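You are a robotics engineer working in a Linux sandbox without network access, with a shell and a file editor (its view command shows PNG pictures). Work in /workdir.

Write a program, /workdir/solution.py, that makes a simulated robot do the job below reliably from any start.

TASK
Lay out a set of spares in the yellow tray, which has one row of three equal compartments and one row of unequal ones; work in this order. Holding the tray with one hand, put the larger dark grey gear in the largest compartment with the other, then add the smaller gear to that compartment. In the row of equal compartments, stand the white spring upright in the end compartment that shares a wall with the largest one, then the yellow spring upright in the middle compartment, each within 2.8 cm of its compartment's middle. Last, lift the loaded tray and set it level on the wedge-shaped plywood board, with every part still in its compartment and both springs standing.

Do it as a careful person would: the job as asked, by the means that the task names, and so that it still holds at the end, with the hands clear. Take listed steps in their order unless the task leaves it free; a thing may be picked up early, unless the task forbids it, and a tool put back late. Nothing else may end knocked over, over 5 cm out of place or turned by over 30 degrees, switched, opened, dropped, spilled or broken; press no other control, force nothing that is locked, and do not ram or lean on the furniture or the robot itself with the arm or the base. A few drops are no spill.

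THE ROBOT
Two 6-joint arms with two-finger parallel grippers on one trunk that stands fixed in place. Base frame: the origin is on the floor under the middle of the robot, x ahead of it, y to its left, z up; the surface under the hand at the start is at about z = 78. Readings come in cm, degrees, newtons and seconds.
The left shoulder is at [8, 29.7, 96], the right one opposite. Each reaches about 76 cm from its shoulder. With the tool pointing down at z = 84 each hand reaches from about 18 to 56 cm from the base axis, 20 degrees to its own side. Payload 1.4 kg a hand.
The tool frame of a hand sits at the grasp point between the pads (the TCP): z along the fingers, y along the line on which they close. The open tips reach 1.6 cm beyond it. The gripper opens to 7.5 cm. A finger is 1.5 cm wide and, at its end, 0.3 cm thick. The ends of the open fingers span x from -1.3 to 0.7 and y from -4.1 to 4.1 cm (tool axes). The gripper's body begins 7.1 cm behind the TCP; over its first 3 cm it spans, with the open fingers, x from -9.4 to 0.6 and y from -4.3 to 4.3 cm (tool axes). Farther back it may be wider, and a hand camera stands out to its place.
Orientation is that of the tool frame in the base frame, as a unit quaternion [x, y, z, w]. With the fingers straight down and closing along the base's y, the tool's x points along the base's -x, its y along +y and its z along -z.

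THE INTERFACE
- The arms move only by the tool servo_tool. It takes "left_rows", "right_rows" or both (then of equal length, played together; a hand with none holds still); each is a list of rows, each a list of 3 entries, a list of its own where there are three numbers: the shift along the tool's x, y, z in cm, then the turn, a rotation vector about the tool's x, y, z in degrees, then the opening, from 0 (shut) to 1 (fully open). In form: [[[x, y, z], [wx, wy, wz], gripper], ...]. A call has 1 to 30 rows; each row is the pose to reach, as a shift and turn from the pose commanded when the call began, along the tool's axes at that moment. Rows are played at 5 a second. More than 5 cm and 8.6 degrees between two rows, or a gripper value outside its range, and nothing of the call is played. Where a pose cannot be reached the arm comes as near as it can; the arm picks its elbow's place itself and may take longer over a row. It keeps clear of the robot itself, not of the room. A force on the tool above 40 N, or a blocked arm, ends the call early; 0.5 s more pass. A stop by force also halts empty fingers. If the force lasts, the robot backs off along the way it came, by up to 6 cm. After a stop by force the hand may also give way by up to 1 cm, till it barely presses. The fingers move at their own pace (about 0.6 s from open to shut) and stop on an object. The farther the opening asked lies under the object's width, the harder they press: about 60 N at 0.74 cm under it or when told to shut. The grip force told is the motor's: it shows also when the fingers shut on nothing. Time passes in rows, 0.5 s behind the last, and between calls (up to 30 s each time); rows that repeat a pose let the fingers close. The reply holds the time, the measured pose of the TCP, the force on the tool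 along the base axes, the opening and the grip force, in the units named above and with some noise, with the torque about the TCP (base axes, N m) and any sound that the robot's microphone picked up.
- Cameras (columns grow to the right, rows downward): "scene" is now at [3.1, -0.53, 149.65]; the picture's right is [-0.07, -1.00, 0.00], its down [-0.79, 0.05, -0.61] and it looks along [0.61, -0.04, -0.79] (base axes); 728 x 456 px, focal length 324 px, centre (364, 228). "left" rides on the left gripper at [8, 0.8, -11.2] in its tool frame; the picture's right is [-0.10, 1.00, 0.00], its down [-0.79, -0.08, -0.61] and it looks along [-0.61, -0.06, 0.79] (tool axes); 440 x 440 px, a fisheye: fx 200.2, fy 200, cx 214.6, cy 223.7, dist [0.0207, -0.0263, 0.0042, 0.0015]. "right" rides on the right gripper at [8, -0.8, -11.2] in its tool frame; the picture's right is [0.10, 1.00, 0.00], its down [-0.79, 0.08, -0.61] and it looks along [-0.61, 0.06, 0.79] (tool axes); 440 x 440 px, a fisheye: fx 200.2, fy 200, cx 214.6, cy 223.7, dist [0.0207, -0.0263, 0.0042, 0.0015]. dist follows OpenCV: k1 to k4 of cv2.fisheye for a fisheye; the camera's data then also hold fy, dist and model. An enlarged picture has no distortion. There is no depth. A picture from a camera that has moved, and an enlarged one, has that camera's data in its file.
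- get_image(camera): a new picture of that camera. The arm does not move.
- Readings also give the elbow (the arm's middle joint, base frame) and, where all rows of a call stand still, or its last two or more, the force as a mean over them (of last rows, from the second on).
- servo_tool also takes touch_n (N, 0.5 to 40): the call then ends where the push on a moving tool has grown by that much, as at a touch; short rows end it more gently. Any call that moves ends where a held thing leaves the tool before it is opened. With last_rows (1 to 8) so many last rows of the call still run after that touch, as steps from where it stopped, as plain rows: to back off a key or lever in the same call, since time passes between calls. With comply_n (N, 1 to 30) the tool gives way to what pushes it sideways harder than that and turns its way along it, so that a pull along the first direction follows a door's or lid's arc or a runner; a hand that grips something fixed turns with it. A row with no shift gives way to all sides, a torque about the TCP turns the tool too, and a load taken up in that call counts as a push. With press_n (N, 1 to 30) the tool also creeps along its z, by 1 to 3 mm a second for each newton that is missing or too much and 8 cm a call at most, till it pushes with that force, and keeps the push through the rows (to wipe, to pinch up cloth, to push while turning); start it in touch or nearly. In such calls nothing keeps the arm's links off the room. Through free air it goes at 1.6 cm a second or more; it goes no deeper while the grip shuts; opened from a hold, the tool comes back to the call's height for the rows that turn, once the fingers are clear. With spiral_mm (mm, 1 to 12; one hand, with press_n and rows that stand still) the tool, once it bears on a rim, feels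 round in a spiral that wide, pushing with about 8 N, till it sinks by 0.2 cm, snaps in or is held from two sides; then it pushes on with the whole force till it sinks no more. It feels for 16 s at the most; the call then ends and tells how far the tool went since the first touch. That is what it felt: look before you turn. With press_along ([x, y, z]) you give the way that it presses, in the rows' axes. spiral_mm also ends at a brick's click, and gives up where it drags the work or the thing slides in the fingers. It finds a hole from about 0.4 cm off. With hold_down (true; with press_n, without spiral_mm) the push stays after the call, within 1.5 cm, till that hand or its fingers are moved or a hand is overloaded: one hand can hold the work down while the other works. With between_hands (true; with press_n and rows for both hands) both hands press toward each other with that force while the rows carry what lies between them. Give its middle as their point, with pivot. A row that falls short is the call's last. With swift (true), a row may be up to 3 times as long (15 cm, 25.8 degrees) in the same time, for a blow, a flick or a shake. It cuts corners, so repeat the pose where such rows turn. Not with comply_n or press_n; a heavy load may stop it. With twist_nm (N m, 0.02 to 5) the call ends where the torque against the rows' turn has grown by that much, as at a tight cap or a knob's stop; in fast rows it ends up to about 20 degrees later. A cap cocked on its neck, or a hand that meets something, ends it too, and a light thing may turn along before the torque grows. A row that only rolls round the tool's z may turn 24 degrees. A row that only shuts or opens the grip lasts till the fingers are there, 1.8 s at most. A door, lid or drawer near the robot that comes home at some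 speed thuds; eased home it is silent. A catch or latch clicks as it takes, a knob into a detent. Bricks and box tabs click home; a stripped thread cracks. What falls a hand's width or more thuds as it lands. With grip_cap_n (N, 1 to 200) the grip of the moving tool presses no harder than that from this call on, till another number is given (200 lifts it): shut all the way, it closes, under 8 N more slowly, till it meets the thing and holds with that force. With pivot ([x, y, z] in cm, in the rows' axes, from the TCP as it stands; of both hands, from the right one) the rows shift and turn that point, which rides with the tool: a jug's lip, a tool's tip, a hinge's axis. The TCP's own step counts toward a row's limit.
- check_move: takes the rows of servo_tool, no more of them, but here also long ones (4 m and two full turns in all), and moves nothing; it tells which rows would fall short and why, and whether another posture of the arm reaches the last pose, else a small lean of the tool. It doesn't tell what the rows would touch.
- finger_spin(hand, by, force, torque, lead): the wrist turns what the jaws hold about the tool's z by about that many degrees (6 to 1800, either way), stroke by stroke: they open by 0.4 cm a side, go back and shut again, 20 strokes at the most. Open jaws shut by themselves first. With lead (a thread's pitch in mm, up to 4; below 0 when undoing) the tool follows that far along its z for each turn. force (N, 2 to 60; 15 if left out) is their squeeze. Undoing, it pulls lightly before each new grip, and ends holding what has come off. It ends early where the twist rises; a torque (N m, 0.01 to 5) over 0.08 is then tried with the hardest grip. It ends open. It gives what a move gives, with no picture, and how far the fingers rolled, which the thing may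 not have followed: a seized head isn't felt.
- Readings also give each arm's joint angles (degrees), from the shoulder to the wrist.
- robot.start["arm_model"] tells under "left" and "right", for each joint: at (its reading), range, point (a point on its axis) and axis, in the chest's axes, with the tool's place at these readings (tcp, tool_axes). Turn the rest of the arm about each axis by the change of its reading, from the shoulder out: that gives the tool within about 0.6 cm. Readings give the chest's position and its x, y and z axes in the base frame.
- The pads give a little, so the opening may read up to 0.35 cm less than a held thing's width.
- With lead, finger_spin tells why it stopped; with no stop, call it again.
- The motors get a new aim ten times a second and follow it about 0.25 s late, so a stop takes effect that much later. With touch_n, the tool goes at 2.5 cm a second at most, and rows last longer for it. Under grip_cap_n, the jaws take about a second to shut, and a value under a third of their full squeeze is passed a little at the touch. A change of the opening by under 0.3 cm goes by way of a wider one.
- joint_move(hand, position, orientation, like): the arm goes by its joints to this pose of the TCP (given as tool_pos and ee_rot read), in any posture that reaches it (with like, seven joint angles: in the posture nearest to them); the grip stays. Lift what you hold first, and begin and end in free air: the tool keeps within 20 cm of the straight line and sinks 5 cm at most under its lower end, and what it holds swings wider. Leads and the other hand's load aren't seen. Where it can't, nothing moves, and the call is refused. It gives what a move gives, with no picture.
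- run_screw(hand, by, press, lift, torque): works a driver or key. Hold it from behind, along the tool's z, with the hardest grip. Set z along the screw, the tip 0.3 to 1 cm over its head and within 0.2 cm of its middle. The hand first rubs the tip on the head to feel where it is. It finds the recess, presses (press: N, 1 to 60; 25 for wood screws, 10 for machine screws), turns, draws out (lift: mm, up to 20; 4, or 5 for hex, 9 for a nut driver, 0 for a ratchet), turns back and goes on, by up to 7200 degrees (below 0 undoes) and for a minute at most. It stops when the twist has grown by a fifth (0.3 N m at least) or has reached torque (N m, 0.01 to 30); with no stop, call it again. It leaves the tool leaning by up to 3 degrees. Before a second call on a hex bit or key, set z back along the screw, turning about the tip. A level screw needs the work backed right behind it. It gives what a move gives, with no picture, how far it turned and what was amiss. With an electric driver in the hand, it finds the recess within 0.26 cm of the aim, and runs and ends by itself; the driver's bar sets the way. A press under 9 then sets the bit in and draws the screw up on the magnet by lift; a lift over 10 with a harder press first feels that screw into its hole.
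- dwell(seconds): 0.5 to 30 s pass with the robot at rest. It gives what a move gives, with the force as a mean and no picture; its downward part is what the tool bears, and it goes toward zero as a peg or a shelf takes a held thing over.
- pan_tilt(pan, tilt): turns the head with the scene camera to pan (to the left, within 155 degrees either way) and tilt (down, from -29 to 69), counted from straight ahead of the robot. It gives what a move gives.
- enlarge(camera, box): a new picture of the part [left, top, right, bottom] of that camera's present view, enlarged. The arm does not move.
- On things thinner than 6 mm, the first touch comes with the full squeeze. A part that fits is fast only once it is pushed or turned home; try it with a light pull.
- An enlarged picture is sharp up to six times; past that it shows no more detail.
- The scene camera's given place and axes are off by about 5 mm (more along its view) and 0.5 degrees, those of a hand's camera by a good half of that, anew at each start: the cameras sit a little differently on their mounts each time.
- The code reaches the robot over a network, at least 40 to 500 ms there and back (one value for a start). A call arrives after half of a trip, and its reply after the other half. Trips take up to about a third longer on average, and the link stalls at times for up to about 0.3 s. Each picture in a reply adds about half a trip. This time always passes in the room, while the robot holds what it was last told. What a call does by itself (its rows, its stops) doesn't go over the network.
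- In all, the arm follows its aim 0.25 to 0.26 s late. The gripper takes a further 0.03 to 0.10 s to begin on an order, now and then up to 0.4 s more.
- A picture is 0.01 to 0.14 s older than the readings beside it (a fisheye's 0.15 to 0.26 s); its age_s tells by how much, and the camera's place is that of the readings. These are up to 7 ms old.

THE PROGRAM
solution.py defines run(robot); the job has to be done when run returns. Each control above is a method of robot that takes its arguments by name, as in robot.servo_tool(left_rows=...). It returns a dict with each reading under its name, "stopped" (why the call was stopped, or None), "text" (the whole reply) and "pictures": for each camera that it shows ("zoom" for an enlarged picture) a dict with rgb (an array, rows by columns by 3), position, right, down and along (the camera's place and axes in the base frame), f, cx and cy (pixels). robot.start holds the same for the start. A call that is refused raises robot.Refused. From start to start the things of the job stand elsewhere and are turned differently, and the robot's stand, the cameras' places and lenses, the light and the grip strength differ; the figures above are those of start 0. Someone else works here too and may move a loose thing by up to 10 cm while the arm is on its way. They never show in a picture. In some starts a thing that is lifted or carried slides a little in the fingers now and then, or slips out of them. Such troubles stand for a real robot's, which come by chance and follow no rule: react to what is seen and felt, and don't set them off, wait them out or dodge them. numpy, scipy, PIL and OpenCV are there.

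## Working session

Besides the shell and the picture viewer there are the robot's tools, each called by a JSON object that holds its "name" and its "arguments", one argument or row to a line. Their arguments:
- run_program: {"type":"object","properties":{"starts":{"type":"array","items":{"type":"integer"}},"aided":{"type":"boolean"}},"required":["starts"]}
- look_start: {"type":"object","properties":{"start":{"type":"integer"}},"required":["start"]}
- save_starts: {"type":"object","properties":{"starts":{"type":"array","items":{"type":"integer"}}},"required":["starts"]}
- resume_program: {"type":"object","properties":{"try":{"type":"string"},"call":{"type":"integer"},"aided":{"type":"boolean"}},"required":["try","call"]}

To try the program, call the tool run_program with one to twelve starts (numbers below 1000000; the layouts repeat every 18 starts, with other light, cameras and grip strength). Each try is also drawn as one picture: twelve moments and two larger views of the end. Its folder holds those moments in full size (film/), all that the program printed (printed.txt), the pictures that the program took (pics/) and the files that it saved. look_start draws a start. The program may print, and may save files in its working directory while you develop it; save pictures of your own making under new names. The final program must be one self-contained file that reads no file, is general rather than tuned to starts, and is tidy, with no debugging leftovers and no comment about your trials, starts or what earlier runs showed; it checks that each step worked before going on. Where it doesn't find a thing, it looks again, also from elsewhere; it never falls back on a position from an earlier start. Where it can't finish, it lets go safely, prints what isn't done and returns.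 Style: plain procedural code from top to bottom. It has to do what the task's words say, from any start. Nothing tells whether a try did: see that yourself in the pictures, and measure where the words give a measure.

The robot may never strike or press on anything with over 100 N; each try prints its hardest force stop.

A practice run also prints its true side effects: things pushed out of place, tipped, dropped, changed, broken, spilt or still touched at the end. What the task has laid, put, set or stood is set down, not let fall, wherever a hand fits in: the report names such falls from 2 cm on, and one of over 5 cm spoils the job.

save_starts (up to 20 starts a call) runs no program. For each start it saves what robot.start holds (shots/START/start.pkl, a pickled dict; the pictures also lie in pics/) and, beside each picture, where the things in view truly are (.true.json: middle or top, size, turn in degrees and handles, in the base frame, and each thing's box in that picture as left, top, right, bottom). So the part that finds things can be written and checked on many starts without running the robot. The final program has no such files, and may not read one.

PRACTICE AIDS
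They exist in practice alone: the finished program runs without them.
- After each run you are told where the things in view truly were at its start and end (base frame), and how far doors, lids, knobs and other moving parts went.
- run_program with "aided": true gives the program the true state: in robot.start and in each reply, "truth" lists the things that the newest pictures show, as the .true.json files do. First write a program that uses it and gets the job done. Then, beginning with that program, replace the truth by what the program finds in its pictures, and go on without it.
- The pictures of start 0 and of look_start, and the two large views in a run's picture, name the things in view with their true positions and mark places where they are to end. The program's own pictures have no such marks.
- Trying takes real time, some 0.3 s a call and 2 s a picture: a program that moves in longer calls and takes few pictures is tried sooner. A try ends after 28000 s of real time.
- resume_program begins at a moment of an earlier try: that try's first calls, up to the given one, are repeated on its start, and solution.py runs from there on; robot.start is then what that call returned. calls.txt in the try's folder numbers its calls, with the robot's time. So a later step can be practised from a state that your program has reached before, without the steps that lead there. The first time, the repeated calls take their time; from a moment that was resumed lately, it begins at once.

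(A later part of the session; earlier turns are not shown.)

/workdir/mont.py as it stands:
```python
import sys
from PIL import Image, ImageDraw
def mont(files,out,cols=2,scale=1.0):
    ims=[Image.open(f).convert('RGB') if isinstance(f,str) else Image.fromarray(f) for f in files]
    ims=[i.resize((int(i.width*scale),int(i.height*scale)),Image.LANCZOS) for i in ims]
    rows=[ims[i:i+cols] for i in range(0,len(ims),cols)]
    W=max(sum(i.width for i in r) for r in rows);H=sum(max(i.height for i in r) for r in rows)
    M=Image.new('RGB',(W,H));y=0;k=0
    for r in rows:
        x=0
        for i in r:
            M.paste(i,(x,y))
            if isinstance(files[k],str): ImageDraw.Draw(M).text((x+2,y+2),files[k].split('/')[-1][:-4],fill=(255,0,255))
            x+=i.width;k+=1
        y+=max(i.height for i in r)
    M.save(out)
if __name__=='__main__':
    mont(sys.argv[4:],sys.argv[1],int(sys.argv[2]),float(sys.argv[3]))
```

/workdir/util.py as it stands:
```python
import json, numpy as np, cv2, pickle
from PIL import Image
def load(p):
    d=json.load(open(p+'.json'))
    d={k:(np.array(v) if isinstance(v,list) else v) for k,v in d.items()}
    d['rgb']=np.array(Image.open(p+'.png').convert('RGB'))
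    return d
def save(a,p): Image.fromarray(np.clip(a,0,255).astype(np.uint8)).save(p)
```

{"name": "run_program", "arguments": {
  "starts": [16,34],
  "aided": true
}}

```text
start 16: the program ran to its end; ended at 92 s after 124 calls; force stops 0; side effects: none; picture: runs/004_start16/film.png
truly, at the start (base frame, cm): pinion gear middle [37.3, -19.0, 78.7], turned -57.0 degrees; parts tray middle [45.5, 2.4, 79.5], turned 132.0 degrees; parts tray large compartment top [45.3, 7.4, 78.2], turned 132.0 degrees; pinion gear middle [58.6, 27.6, 78.7], turned -7.0 degrees; shock spring middle [55.7, 20.3, 80.2], turned 141.0 degrees; parts tray top [45.5, 2.4, 78.4], turned 132.0 degrees; shock spring middle [45.5, 16.0, 80.2], turned -78.0 degrees; plywood offcut middle [52.9, -33.4, 78.4], turned -171.0 degrees; insulating tape middle [46.0, 37.4, 78.9], turned -90.0 degrees
truly, at the end (base frame, cm): pinion gear middle [37.3, -19.0, 78.7], turned -57.0 degrees; parts tray middle [45.5, 2.4, 79.5], turned 132.0 degrees; parts tray large compartment top [45.3, 7.4, 78.2], turned 132.0 degrees; pinion gear middle [58.6, 27.6, 78.7], turned -7.0 degrees; shock spring middle [55.7, 20.3, 80.2], turned 141.0 degrees; parts tray top [45.5, 2.4, 78.4], turned 132.0 degrees; shock spring middle [45.5, 16.0, 80.2], turned -78.0 degrees; plywood offcut middle [52.9, -33.4, 78.4], turned -171.0 degrees; insulating tape middle [46.0, 37.4, 78.9], turned -90.0 degrees; marker pen middle [42.0, -83.0, 78.9], turned -70.0 degrees
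truly, parts that move: front left steering knuckle turns from -18 (shut) to 18 (open) degrees: 0 at the start, 0 to 0 on the way, 0 at the end; motor fan rotor turns from 0 (shut) to 360 (open) degrees: 0 at the start, 0 to 0 on the way, 0 at the end; front left wheel hub turns from 0 (shut) to 360 (open) degrees: -0 at the start, -0 to -0 on the way, -0 at the end; rear left wheel hub turns from 0 (shut) to 360 (open) degrees: 0 at the start, 0 to 0 on the way, 0 at the end; rear left body pad turns from -12 (shut) to 12 (open) degrees: -0 at the start, -0 to -0 on the way, -0 at the end
9, -2.2] None []
right [40.9 -1.4 86. ] err [-0.37  0.02 -0.75] [-0.7  0.7 -0.5] [-6.2, -4.6, -1.3] None []
right [40.9 -1.4 86. ] err [-0.01  0.05 -0.09] [-0.1  0.1 -0.1] [-2.7, -2.0, -1.2] None []
right [43.2  0.5 86. ] err [-0.59 -0.61  0.74] [ 0.5 -0.4 -0.2] [-1.0, 0.0, 0.8] None ['right hand out of reach, approached as far as the arm can']
right [43.2  0.5 86. ] err [-0.69 -0.71 -0.89] [-0.6  0.9 -0.1] [3.5, 3.7, -2.4] None ['right hand out of reach, approached as far as the arm can']
right [40.9 -1.4 86. ] err [0.62 0.46 1.18] [ 1.9 -2.2  0.2] [-2.9, -2.8, -1.0] None []
right [40.9 -1.4 86. ] err [-0.7  -0.63 -0.55] [-1.3  1.5  0. ] [-0.4, -1.3, -1.6] None []
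right [45.5  2.4 86. ] err [-3.36 -2.79 -0.11] [-0.8  0.9  0.2] [3.1, 2.4, 0.7] None ['right hand out of reach, approached as far as the arm can']
right [45.5  2.4 86. ] err [-3.06 -2.5  -0.52] [-0.4  0.4  0.2] [5.2, 3.7, -2.3] None ['right hand out of reach, approached as far as the arm can']
right [45.5  2.4 86. ] err [0.2  0.15 0.35] [ 0.9 -0.9 -0.2] [7.5, 4.1, 0.3] None []
right [45.5  2.4 86. ] err [-0.33 -0.34  0.31] [-0.3  0.3  0. ] [-8.0, -6.5, -2.8] None []
right [45.5  2.4 86. ] err [ 0.26  0.17 -0.42] [-0.6  0.6 -0.3] [4.9, 4.5, -0.7] None []
right [45.5  2.4 86. ] err [-0.07 -0.06 -0.26] [-0.1  0.2  0.1] [5.0, 4.2, -0.4] None []
right [45.5  2.4 86. ] err [-0.01  0.08  1.06] [ 0.7 -1.2  0.1] [-8.6, -4.4, -1.3] None []
right [45.5  2.4 86. ] err [-0.08  0.08  0.07] [ 0.1 -0.1  0.1] [-2.2, -1.0, 0.5] None []
right [45.5  2.4 86. ] err [ 0.18 -0.18 -0.07] [ 0.3  0.3 -0. ] [-7.0, -7.1, -1.5] None []
right [45.5  2.4 86. ] err [ 0.02  0.02 -0.06] [0.2 0.2 0.3] [-3.9, -3.9, -0.1] None []
right [45.5  2.4 90. ] err [-0.24  0.19 -0.95] [-1.2  0.4 -0.4] [-5.8, -4.1, -2.0] None []
right [45.5  2.4 90. ] err [ 0.    0.03 -0.21] [-0.2  0.2 -0.1] [8.9, 8.7, 0.8] None []
right [45.5  2.4 86. ] err [0.19 0.09 0.77] [ 0.3 -0.5  0.2] [3.6, 4.5, 2.1] None []
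right [45.5  2.4 86. ] err [-0.13 -0.02 -0.07] [ 0.2 -0.1  0.3] [4.1, 4.2, 2.4] None []
right [ 36  -8 100] err [ 0.1  -0.07 -0.21] [-0.2  0.2 -0.2] [-3.2, 2.3, -1.9] None []
right [ 36  -8 100] err [-0.37  0.03  0.17] [-0.2 -7.3  0.1] [-6.0, 1.0, -1.1] None ['right hand out of reach, approached as far as the arm can']
right [ 36  -8 100] err [ 0.37  0.01 -0.05] [ 0.8  1.1 -0.7] [6.0, -0.6, 2.2] None []
right [ 36  -8 100] err [-0.38  0.13  0.01] [-0.8 -6.9  0. ] [-4.4, 1.5, -1.7] None ['right hand out of reach, approached as far as the arm can']

start 34: the program ran to its end; ended at 99 s after 124 calls; force stops 0; side effects: none; picture: runs/004_start34/film.png
truly, at the start (base frame, cm): pinion gear middle [37.3, -19.0, 78.7], turned -57.0 degrees; parts tray middle [45.5, 2.4, 79.5], turned 132.0 degrees; parts tray large compartment top [45.3, 7.4, 78.2], turned 132.0 degrees; pinion gear middle [58.6, 27.6, 78.7], turned -7.0 degrees; shock spring middle [55.7, 20.3, 80.2], turned 141.0 degrees; parts tray top [45.5, 2.4, 78.4], turned 132.0 degrees; shock spring middle [45.5, 16.0, 80.2], turned -78.0 degrees; plywood offcut middle [52.9, -33.4, 78.4], turned -171.0 degrees; insulating tape middle [46.0, 37.4, 78.9], turned -90.0 degrees
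truly, at the end (base frame, cm): pinion gear middle [37.3, -19.0, 78.7], turned -57.0 degrees; parts tray middle [45.5, 2.4, 79.5], turned 132.0 degrees; parts tray large compartment top [45.3, 7.4, 78.2], turned 132.0 degrees; pinion gear middle [58.6, 27.6, 78.7], turned -7.0 degrees; shock spring middle [55.7, 20.3, 80.2], turned 141.0 degrees; parts tray top [45.5, 2.4, 78.4], turned 132.0 degrees; shock spring middle [45.5, 16.0, 80.2], turned -78.0 degrees; plywood offcut middle [52.9, -33.4, 78.4], turned -171.0 degrees; insulating tape middle [46.0, 37.4, 78.9], turned -90.0 degrees; marker pen middle [42.0, -83.0, 78.9], turned -70.0 degrees
truly, parts that move: motor fan rotor turns from 0 (shut) to 360 (open) degrees: 0 at the start, 0 to 0 on the way, 0 at the end; front left steering knuckle turns from -18 (shut) to 18 (open) degrees: 0 at the start, 0 to 0 on the way, 0 at the end; front left wheel hub turns from 0 (shut) to 360 (open) degrees: -0 at the start, -0 to -0 on the way, -0 at the end; rear left wheel hub turns from 0 (shut) to 360 (open) degrees: 0 at the start, 0 to 0 on the way, 0 at the end; left battery strap turns from 0 (shut) to 100 (open) degrees: -0 at the start, -0 to -0 on the way, -0 at the end
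 [-4.2, -5.5, -1.2] None []
right [40.9 -1.4 86. ] err [-0.06  0.23 -0.33] [-0.2 -0.2 -0.2] [6.5, 7.0, 1.7] None []
right [40.9 -1.4 86. ] err [-0.14 -0.07 -0.48] [-0.5  0.4 -0.2] [-6.5, -3.5, -1.5] None []
right [43.2  0.5 86. ] err [-0.86 -0.78  0.47] [-0.   0.4  0. ] [-1.6, -1.2, 1.4] None ['right hand out of reach, approached as far as the arm can']
right [43.2  0.5 86. ] err [-0.42 -0.39 -0.04] [ 0.5 -0.4  0. ] [3.5, 3.0, 0.2] None ['right hand out of reach, approached as far as the arm can']
right [40.9 -1.4 86. ] err [0.14 0.12 0.52] [ 1.  -1.1  0.2] [-11.1, -7.6, -1.4] None []
right [40.9 -1.4 86. ] err [-0.31 -0.34 -0.23] [-0.8  1.2  0. ] [-8.1, -6.3, -1.1] None []
right [45.5  2.4 86. ] err [-3.58 -2.99 -0.82] [-1.5  1.8  0.2] [6.4, 4.6, -0.2] None ['right hand out of reach, approached as far as the arm can']
right [45.5  2.4 86. ] err [-2.79 -2.4   0.19] [ 0.5 -0.7  0. ] [0.7, 1.7, 1.4] None ['right hand out of reach, approached as far as the arm can']
right [45.5  2.4 86. ] err [ 0.   -0.16 -0.4 ] [-0.4  0.3 -0.4] [5.7, 4.9, -0.7] None []
right [45.5  2.4 86. ] err [-0.82 -0.64 -0.88] [-1.3  1.8  0.1] [-6.7, -5.3, -3.1] None []
right [45.5  2.4 86. ] err [0.53 0.41 0.26] [ 0.5 -0.6  0.1] [5.8, 4.0, -0.3] None []
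right [45.5  2.4 86. ] err [0.04 0.04 0.02] [ 0.1 -0.1 -0. ] [4.4, 3.4, -1.0] None []
right [45.5  2.4 86. ] err [-0.03  0.04  1.  ] [ 0.3 -0.9  0.1] [-9.3, -6.0, -1.1] None []
right [45.5  2.4 86. ] err [-0.03  0.24  0.2 ] [ 0.3 -0.4  0.1] [3.6, 2.9, 0.3] None []
right [45.5  2.4 86. ] err [ 0.29 -0.33 -0.18] [0.5 0.4 0.1] [3.4, 2.1, 1.0] None []
right [45.5  2.4 86. ] err [-0.22  0.02 -0.19] [-0.1  0.4 -0.2] [-5.5, -5.0, -0.1] None []
right [45.5  2.4 90. ] err [-0.28  0.04 -1.19] [-1.2  0.6 -0.4] [-5.2, -4.0, -2.9] None []
right [45.5  2.4 90. ] err [0.04 0.16 0.29] [-0.1 -0.1  0.1] [9.6, 9.1, 1.9] None []
right [45.5  2.4 86. ] err [0.1  0.26 0.91] [ 0.6 -0.7  0.1] [2.7, 2.8, 2.4] None []
right [45.5  2.4 86. ] err [ 0.02 -0.14  0.23] [ 0.2 -0.2 -0.2] [-5.3, -3.5, 0.0] None []
right [ 36  -8 100] err [ 0.34 -0.17 -1.02] [-0.6  1.1  0.1] [2.5, 1.6, -1.6] None []
right [ 36  -8 100] err [-0.48  0.03  0.37] [-0.1 -8.   0.2] [-5.0, 1.0, -1.4] None ['right hand out of reach, approached as far as the arm can']
right [ 36  -8 100] err [ 0.47  0.03 -0.09] [ 0.9  0.7 -0.6] [7.9, -1.7, 1.3] None []
right [ 36  -8 100] err [-0.35  0.15  0.02] [-0.7 -7.3  0.2] [-2.2, 0.2, -0.3] None ['right hand out of reach, approached as far as the arm can']
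```

```bash
cd /workdir; ls runs runs/*16
```

```text
runs:
002_start1
003_start0
004_start16
004_start34

runs/004_start16:
calls.txt
film
film.png
log.pkl
pics
printed.txt
solution.py
```

```bash
cd /workdir; python3 -c "
from util import *
from mont import mont
D=pickle.load(open('runs/004_start16/log.pkl','rb'))
L=[l for l in D['log'] if 'zoom' in l]
mont([L[i]['zoom']['rgb'] for i in (0,1,7,8,11,12)]+[L[i]['fish']['rgb'] for i in (1,7,25)],'v/a.png',3)
mont([l['side']['rgb'] for l in D['log'] if 'side' in l],'v/b.png',2)
"
```

```text
(no output)
```

View /workdir/v/a.png

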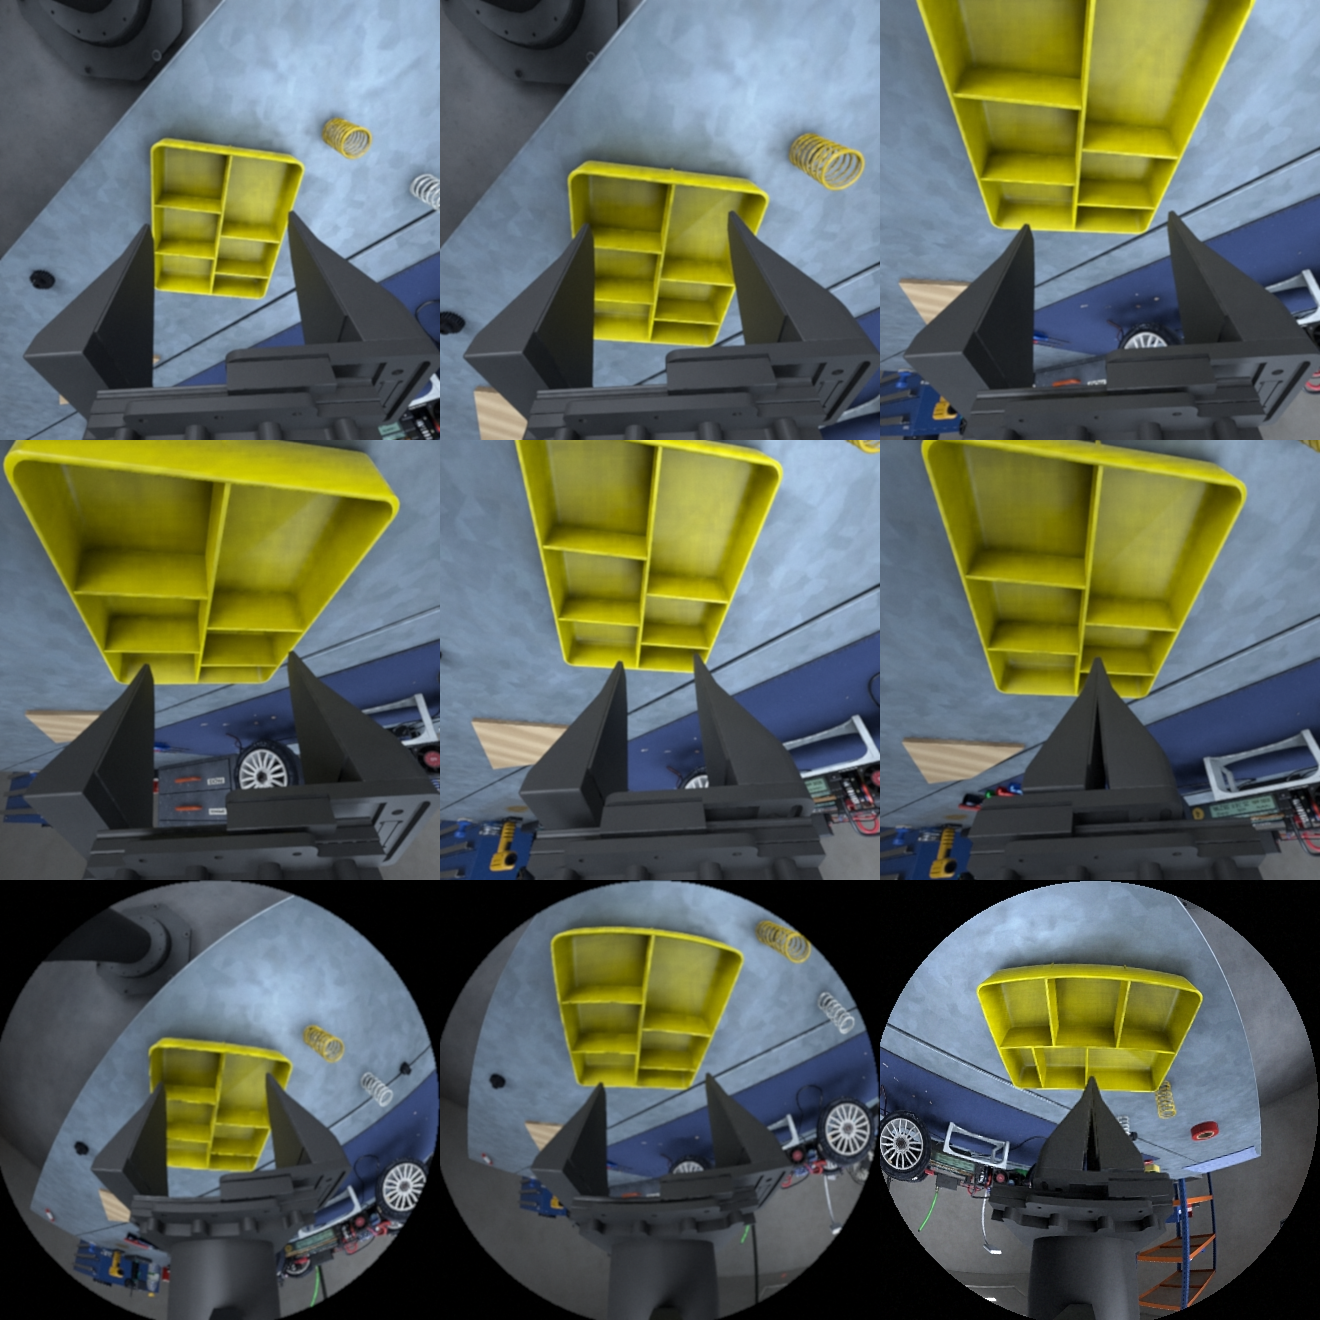

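View /workdir/v/b.png

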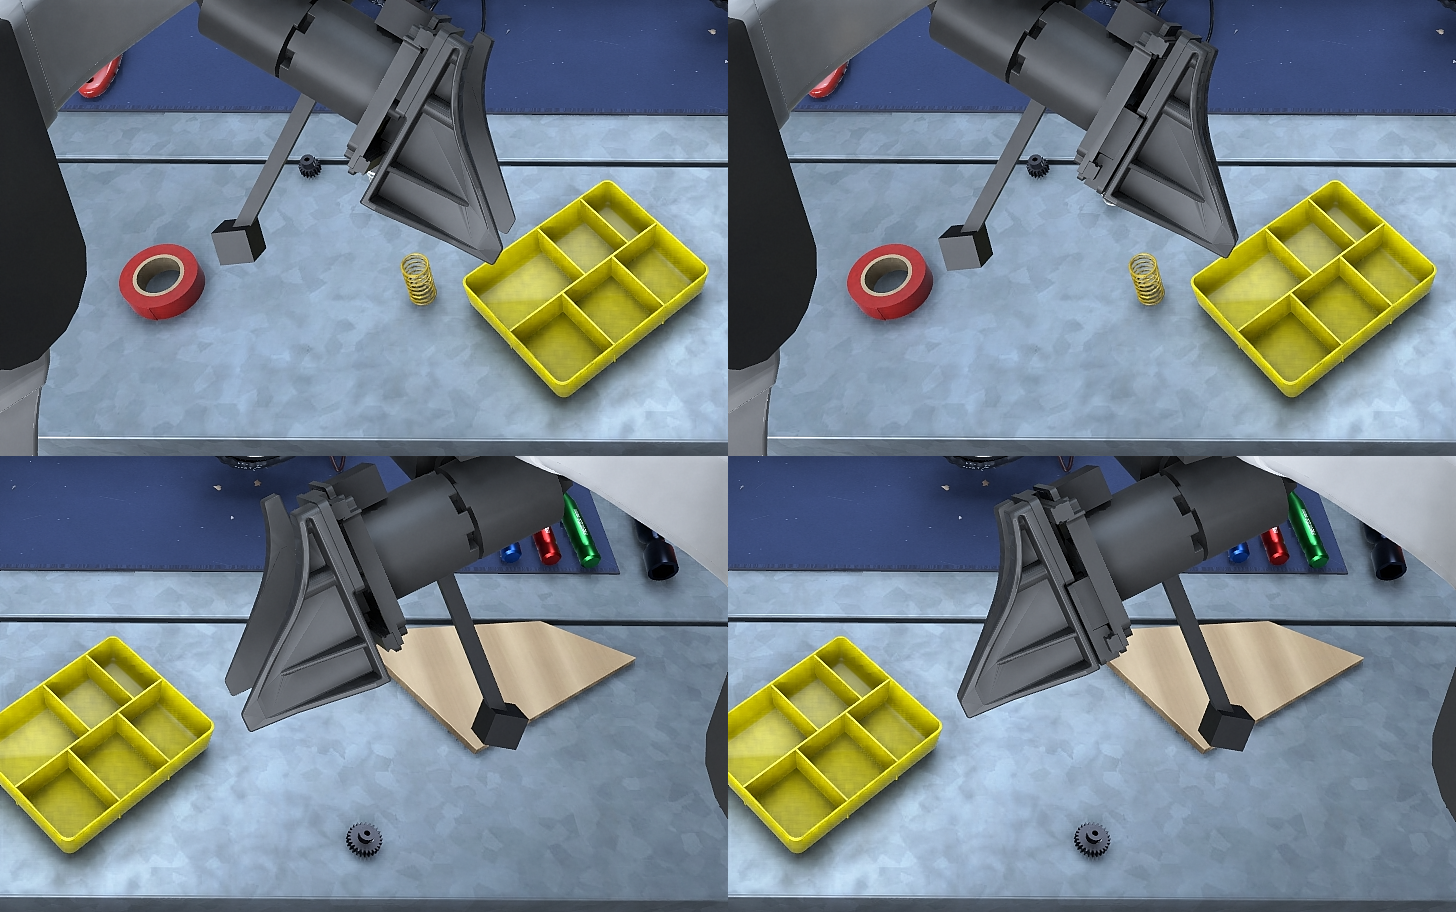

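```bash
cd /workdir; cat > fit0.py <<'E'
from util import *
from scipy.spatial.transform import Rotation as Rot
from scipy.optimize import least_squares
from scipy import ndimage as ndi
def axes(p): return np.array([p['right'],p['down'],p['along']])
def proj(p,P):
    q=(P-p['position'])@axes(p).T
    if p.get('model')=='fisheye':
        r=np.hypot(q[...,0],q[...,1])+1e-9; t=np.arctan2(r,q[...,2]); k=p['dist']
        d=t*(1+k[0]*t**2+k[1]*t**4+k[2]*t**6+k[3]*t**8)/r
    else: d=1/np.maximum(q[...,2],1e-3)
    return np.stack([q[...,0]*d*p['f']+p['cx']-.5,q[...,1]*d*p.get('fy',p['f'])+p['cy']-.5],-1)
def moved(p,x,piv):
    R=Rot.from_rotvec(x[3:],degrees=True).as_matrix()
    q=dict(p); q['position']=R@(p['position']-piv)+piv+x[:3]
    for k in ('right','down','along'): q[k]=R@p[k]
    return q
def yellow(rgb):
    f=rgb.astype('f4'); return (np.minimum(f[...,0],f[...,1])-f[...,2])/(f.max(-1)+12)
def samp(im,uv): return ndi.map_coordinates(im,[uv[...,1],uv[...,0]],order=1,mode='constant',cval=np.nan)
def lines(g):
    hx,hy,zt,zd,yc,e1,e2,u1,u2=g[:9]
    return [((-7,hy,zt),(7,hy,zt)),((-7,-hy,zt),(7,-hy,zt)),((hx,-5.4,zt),(hx,5.4,zt)),((-hx,-5.4,zt),(-hx,5.4,zt)),((-7.3,yc,zd),(7.3,yc,zd)),
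      ((e1,.5,zd),(e1,5.7,zd)),((e2,.5,zd),(e2,5.7,zd)),((u1,-.5,zd),(u1,-5.7,zd)),((u2,-.5,zd),(u2,-5.7,zd))]
G0=np.array([7.9,6.3,3.1,3.0,-.08,2.55,-2.7,0.08,-4.6])
def pts(g):
    P=[];T=[]
    for (a,b),n in zip(lines(g),[24,24,18,18,24,9,9,9,9]):
        a=np.array(a,float);b=np.array(b,float);P.append(np.linspace(a,b,n));T.append(np.tile((b-a)/np.linalg.norm(b-a),(n,1)))
    return np.vstack(P),np.vstack(T)
def world(P,tray): return P@Rot.from_euler('z',tray[2],degrees=True).as_matrix().T+[tray[0],tray[1],78]
def hullpts():
    o=[]
    for sx,sy,a0 in ((1,1,0),(-1,1,90),(-1,-1,180),(1,-1,270)):
        for a in np.radians(np.linspace(a0,a0+90,5)):
            for z in (0,3.1): o.append((sx*7.2+.8*np.cos(a),sy*5.6+.8*np.sin(a),z))
    return np.array(o)
def fit(p,tray,piv,x0=None,sig=(1,1,1,5,5,5)):
    Y=yellow(p['rgb']); m=(Y>.3).astype('u1'); n,lab,st,_=cv2.connectedComponentsWithStats(m); m=(lab==1+st[1:,4].argmax()).astype('u1')
    c=max(cv2.findContours(m,cv2.RETR_EXTERNAL,cv2.CHAIN_APPROX_NONE)[0],key=len)
    hull=cv2.convexHull(c); c=c[:,0]
    H,W=m.shape
    c=np.array([q for q in c[::3] if cv2.pointPolygonTest(hull,(float(q[0]),float(q[1])),True)<2 and 1<q[0]<W-2 and 1<q[1]<H-2],float)
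    HP=world(hullpts(),tray)
    def res(x):
        uv=proj(moved(p,x,piv),HP); h=uv[cv2.convexHull(uv.astype('f4'),returnPoints=False)[:,0]]
        e=np.roll(h,-1,0)-h; n=np.stack([e[:,1],-e[:,0]],1); n/=np.linalg.norm(n,axis=1)[:,None]+1e-9
        return np.r_[((c[:,None]-h)*n).sum(-1).max(1)+.5,x/sig]
    x=least_squares(res,np.zeros(6),loss='soft_l1',f_scale=2).x
    xs=x.copy()
    P,T=pts(G0);Pw=world(P,tray);Tw=world(P+.1*T,tray)
    lum=cv2.GaussianBlur(p['rgb'][...,:2].astype('f4').mean(-1),(0,0),1.0)
    for w in (7,4,3):
        q=moved(p,x,piv);uv=proj(q,Pw);t=proj(q,Tw)-uv;t/=np.linalg.norm(t,axis=1)[:,None];n=np.stack([t[:,1],-t[:,0]],1)
        s=np.arange(-w,w+.01,.25); U=uv[:,None]+s[:,None]*n[:,None]
        d=(np.maximum(2.2,0.2*p['f']/np.linalg.norm(Pw-q['position'],axis=1))[:,None]*n)[:,None]
        a,b,c0=samp(lum,U-d),samp(lum,U+d),samp(lum,U)
        r=np.nan_to_num((c0-np.maximum(a,b))*(samp(Y,U)>.2),nan=-9); k=r.argmax(1); ok=(r.max(1)>3)&(k>0)&(k<len(s)-1)
        tg=uv+s[k][:,None]*n
        def res2(x): return np.r_[((proj(moved(p,x,piv),Pw)-tg)*n).sum(1)[ok],0.3*res(x)]
        o=least_squares(res2,x,loss='cauchy',f_scale=.7);x=o.x
    return x,xs,ok.sum(),np.median(abs(o.fun[:ok.sum()])),(ok,tg,n)
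def draw(p,tray):
    im=p['rgb'].copy()
    for u in proj(p,world(pts(G0)[0],tray)):
        if abs(u).max()<2000: cv2.circle(im,(int(round(u[0])),int(round(u[1]))),1,(255,0,0),-1)
    return im
if __name__=='__main__':
    from mont import mont
    np.set_printoptions(precision=2,suppress=True,linewidth=200)
    ims=[]
    for run in ('004_start16','004_start34'):
        D=pickle.load(open(f'runs/{run}/log.pkl','rb'));tray=(45.5,2.4,132.)
        p=D['scene'][1];x,xs,n,e,_=fit(p,tray,p['position'],sig=(.5,.5,.7,.5,.5,.5));print('scene',x,n,e)
        for l in D['log']:
            if 'zoom' not in l: continue
            h=l['h'];piv=np.array(l['r'][h+'_tool_pos']);R=Rot.from_quat(l['r'][h+'_ee_rot']).as_matrix()
            x,xs,n,e,_=fit(l['zoom'],tray,piv)
            print(h[0],np.delete(l['r'][h+'_joint angles'],2).round(),'dTCP',x[:3],'dcam',moved(l['zoom'],x,piv)['position']-l['zoom']['position'],'rot(tool)',R.T@x[3:],n,round(e,2))
            ims.append(draw(moved(l['zoom'],x,piv),tray))
    mont(ims[1:26:3],'v/a.png',3)
E
python3 fit0.py
python3 -c "
from fit0 import *
D=pickle.load(open('runs/004_start16/log.pkl','rb'))
ims=[]
for l in [l for l in D['log'] if 'side' in l][1::2]:
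    h=l['h'];piv=np.array(l['r'][h+'_tool_pos']);R=Rot.from_quat(l['r'][h+'_ee_rot']).as_matrix()
    s=24;u,v=np.meshgrid(np.arange(-13*s,13*s)/s,np.arange(-20*s,4*s)/s)
    uv=proj(l['side'],np.stack([u,0*u,v],-1)@R.T+piv).astype('f4')
    im=cv2.remap(l['side']['rgb'],uv[...,0],uv[...,1],cv2.INTER_CUBIC)
    for i in range(-12,13):
        for j in range(-19,4): cv2.circle(im,((i+13)*s,(j+20)*s),1+(i%5==0 and j%5==0)+2*(i==j==0),(255,0,0),-1)
    ims.append(im); print(R.T@(l['side']['position']-piv))
save(np.hstack(ims),'v/b.png')
"
```

```text
scene [-0.81  3.39  0.5  -2.3   1.26 -0.38] 111 0.5500573302300595
l [35. 47. 52. 81. 90.  0.] dTCP [ 0.4   0.28 -0.3 ] dcam [ 0.69 -0.33  0.11] rot(tool) [-1.65  2.95 -0.05] 134 0.46
l [35. 48. 64. 68. 90. -0.] dTCP [ 0.23  0.84 -0.33] dcam [ 0.55  0.89 -0.19] rot(tool) [0.5  1.13 0.87] 91 0.46
l [31. 48. 64. 68. 90. -4.] dTCP [ 0.06  0.57 -0.29] dcam [ 0.18  0.24 -0.08] rot(tool) [-1.34  1.43  0.43] 96 0.48
l [35. 48. 65. 68. 90. -0.] dTCP [ 0.35  1.03 -0.34] dcam [ 0.64  1.02 -0.18] rot(tool) [0.35 1.18 0.64] 87 0.29
l [35. 58. 46. 76. 90.  0.] dTCP [ 0.55  0.61 -0.52] dcam [ 0.89  0.19 -0.16] rot(tool) [-0.8   2.59  0.01] 121 0.44
l [35. 48. 65. 68. 90.  0.] dTCP [ 0.14  0.92 -0.46] dcam [ 0.5   0.89 -0.26] rot(tool) [0.32 1.51 0.83] 91 0.47
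l [35. 68. 24. 80. 90.  0.] dTCP [-1.01  1.57 -1.82] dcam [-0.17  0.76 -0.83] rot(tool) [-1.11  6.32  0.29] 130 0.28
l [35. 41. 75. 42. 90. -0.] dTCP [1.08 0.11 0.26] dcam [ 1.12 -0.01  0.42] rot(tool) [-0.7   0.75  0.41] 121 0.28
l [35. 30. 99. 16. 90.  0.] dTCP [ 0.34  0.64 -0.92] dcam [ 0.51  0.45 -0.28] rot(tool) [-0.63  2.81  0.51] 126 0.3
l [ 36.  44.  70.  52. 104.  45.] dTCP [ 0.6   0.96 -0.56] dcam [ 0.78  0.71 -0.34] rot(tool) [-2.08  0.99  0.97] 132 0.52
l [ 34.  45.  70.  52.  76. -45.] dTCP [ 0.2   0.33 -0.37] dcam [ 0.44 -0.16  0.33] rot(tool) [0.52 3.66 0.31] 127 0.65
l [35. 40. 68. 52. 90.  0.] dTCP [ 0.31  0.78 -0.72] dcam [ 0.53  0.47 -0.22] rot(tool) [-0.83  2.5   0.27] 124 0.26
l [35. 41. 76. 43. 90.  0.] dTCP [ 0.37  0.76 -0.53] dcam [ 0.6   0.48 -0.02] rot(tool) [-0.67  2.52  0.27] 117 0.25
r [39. 56. 35. 88. 90.  0.] dTCP [-0.26  0.74 -0.2 ] dcam [-0.41  0.5  -0.41] rot(tool) [-1.56 -1.25  1.51] 126 0.49
r [39. 57. 47. 76. 90.  0.] dTCP [-0.55  0.16 -0.32] dcam [-0.82 -0.5  -0.82] rot(tool) [-2.53 -3.18  0.99] 85 0.47
r [43. 58. 45. 77. 90.  3.] dTCP [ 1.4   0.48 -3.89] dcam [ 0.24  1.64 -4.  ] rot(tool) [ 5.59 -0.79  3.83] 17 0.8
r [39. 58. 46. 76. 90.  0.] dTCP [-0.68  0.32 -0.42] dcam [-0.94 -0.39 -0.95] rot(tool) [-2.72 -3.28  0.94] 87 0.44
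r [39. 73. 18. 90. 90.  0.] dTCP [1.07 1.84 1.54] dcam [0.19 1.   0.6 ] rot(tool) [-1.41 -6.24  1.14] 127 0.53
r [39. 57. 49. 76. 90. -0.] dTCP [11.59  5.46  4.47] dcam [26.16 15.44  2.5 ] rot(tool) [-7.06 79.96 -0.83] 14 1.25
r [39. 72. 20. 89. 90. -0.] dTCP [0.7  1.35 0.63] dcam [ 0.07  0.65 -0.09] rot(tool) [-1.58 -4.75  1.11] 120 0.49
r [39. 48. 63. 50. 90. -0.] dTCP [-1.82 -0.83 -1.99] dcam [-1.46 -0.88 -1.67] rot(tool) [-1.8   1.81  0.66] 106 0.34
r [39. 36. 90. 20. 90. -0.] dTCP [-0.53  0.23  0.19] dcam [-0.45 -0.09 -0.31] rot(tool) [-1.71 -2.07  0.2 ] 120 0.46
r [ 38.  52.  55.  58.  76. -44.] dTCP [-0.56  0.48 -0.03] dcam [-0.77  0.15 -0.53] rot(tool) [ 0.56 -2.52  0.51] 132 0.52
r [ 40.  53.  55.  58. 104.  44.] dTCP [ 0.1   0.28 -0.25] dcam [ 0.07 -0.09 -0.28] rot(tool) [-2.91  0.12  1.42] 134 0.49
r [39. 49. 53. 58. 90.  0.] dTCP [-1.2   3.19 -2.54] dcam [-2.49  5.84 -1.88] rot(tool) [14.72  4.29 -0.88] 54 0.29
r [40. 49. 63. 48. 90. -0.] dTCP [-0.28  0.63 -0.06] dcam [-0.33  0.54 -0.22] rot(tool) [-0.81 -0.71  0.83] 120 0.51
scene [-0.76 -0.35  2.65 -0.5   0.98  0.53] 105 0.5347458871288484
l [35. 48. 50. 82. 90.  0.] dTCP [0.14 1.   0.62] dcam [0.45 0.44 1.02] rot(tool) [-1.12  2.89 -0.43] 132 0.48
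l [35. 49. 64. 68. 90.  0.] dTCP [-0.15  1.5   0.43] dcam [0.23 1.54 0.61] rot(tool) [1.08 1.43 0.25] 79 0.26
l [31. 48. 63. 68. 90. -4.] dTCP [-0.44  1.23  0.33] dcam [-0.35  0.83  0.55] rot(tool) [-1.36  1.52 -0.05] 98 0.47
l [35. 48. 64. 68. 90.  0.] dTCP [0.11 1.76 0.38] dcam [0.39 1.74 0.54] rot(tool) [0.73 1.24 0.04] 93 0.27
l [35. 58. 46. 76. 90.  0.] dTCP [0.1  1.48 0.46] dcam [0.38 1.18 0.75] rot(tool) [-0.29  2.04 -0.19] 112 0.44
l [35. 49. 64. 68. 90.  0.] dTCP [-0.18  1.67  0.28] dcam [0.11 1.55 0.48] rot(tool) [0.21 1.53 0.13] 86 0.27
l [35. 69. 23. 80. 90. -0.] dTCP [-1.28  2.28 -1.65] dcam [-0.48  1.37 -0.6 ] rot(tool) [-1.31  6.55 -0.15] 129 0.28
l [35. 41. 75. 43. 90.  0.] dTCP [1.76 0.34 2.18] dcam [1.47 0.39 1.77] rot(tool) [-0.5  -2.05 -0.18] 118 0.27
l [35. 30. 99. 16. 90.  0.] dTCP [-0.34  1.6  -0.64] dcam [-0.21  1.44 -0.11] rot(tool) [-0.35  2.35  0.09] 119 0.3
l [ 36.  45.  69.  52. 104.  44.] dTCP [-0.33  1.15 -0.1 ] dcam [-0.13  0.89  0.13] rot(tool) [-1.93  1.06  0.66] 133 0.49
l [ 34.  45.  69.  52.  76. -44.] dTCP [0.11 1.43 0.06] dcam [0.16 1.03 0.62] rot(tool) [ 0.15  2.86 -0.31] 85 0.57
l [35. 40. 68. 52. 90.  0.] dTCP [-0.17  1.57 -0.31] dcam [0.05 1.27 0.19] rot(tool) [-0.45  2.52 -0.2 ] 125 0.24
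l [35. 42. 76. 43. 90. -0.] dTCP [-0.27  1.7  -0.1 ] dcam [-0.06  1.51  0.29] rot(tool) [-0.07  2.03 -0.15] 110 0.3
r [39. 56. 36. 88. 90.  0.] dTCP [-0.1   1.12  0.45] dcam [-0.02  1.41  0.64] rot(tool) [-0.18  1.34  1.5 ] 109 0.41
r [39. 58. 47. 76. 90. -0.] dTCP [-0.57 -0.06  0.13] dcam [-0.68 -0.88 -0.37] rot(tool) [-3.22 -3.08  0.38] 84 0.51
r [43. 58. 46. 76. 90.  3.] dTCP [ 1.75  1.13 -4.65] dcam [ 0.5   4.71 -4.13] rot(tool) [13.89  5.96  5.69] 26 0.83
r [39. 58. 47. 76. 90.  0.] dTCP [-0.66  0.18  0.08] dcam [-0.83 -0.58 -0.41] rot(tool) [-2.6  -3.12  0.14] 85 0.52
r [39. 71. 20. 88. 90. -0.] dTCP [0.63 1.42 1.31] dcam [0.16 1.03 0.84] rot(tool) [-0.68 -3.15  0.92] 117 0.44
r [39. 58. 46. 77. 90. -0.] dTCP [-0.47  0.05 -4.09] dcam [-3.57  0.23 -6.13] rot(tool) [  6.2  -12.68   6.17] 16 1.2
r [39. 70. 22. 87. 90. -0.] dTCP [-0.49  0.42  0.32] dcam [-1.02 -0.21 -0.33] rot(tool) [-1.08 -4.24  0.41] 93 0.75
r [39. 49. 64. 50. 90.  0.] dTCP [-1.53 -0.86 -1.06] dcam [-1.46 -1.16 -1.27] rot(tool) [-1.61 -0.99  0.33] 97 0.79
r [39. 36. 89. 20. 90. -0.] dTCP [-0.74 -0.08  0.4 ] dcam [-0.62 -0.47 -0.15] rot(tool) [-1.64 -2.34 -0.44] 119 0.53
r [ 38.  52.  55.  58.  76. -44.] dTCP [-0.49  0.1   0.27] dcam [-0.67 -0.24 -0.27] rot(tool) [ 0.84 -2.71 -0.02] 130 0.61
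r [ 41.  53.  55.  58. 104.  45.] dTCP [-0.2   0.26  0.06] dcam [-0.22 -0.13  0.05] rot(tool) [-2.59  0.15  0.92] 136 0.65
r [40. 49. 52. 59. 90.  0.] dTCP [-1.4   3.61 -2.37] dcam [-2.79  6.49 -1.67] rot(tool) [16.79  4.86 -2.17] 56 0.69
r [39. 49. 62. 49. 90.  0.] dTCP [-0.78  0.13  0.29] dcam [-0.91 -0.3  -0.32] rot(tool) [-1.2  -2.92 -0.13] 117 0.7
[-16.60724192 -57.41388252  -0.85715184]
[-15.37434657  57.68999899  -0.55025825]
```

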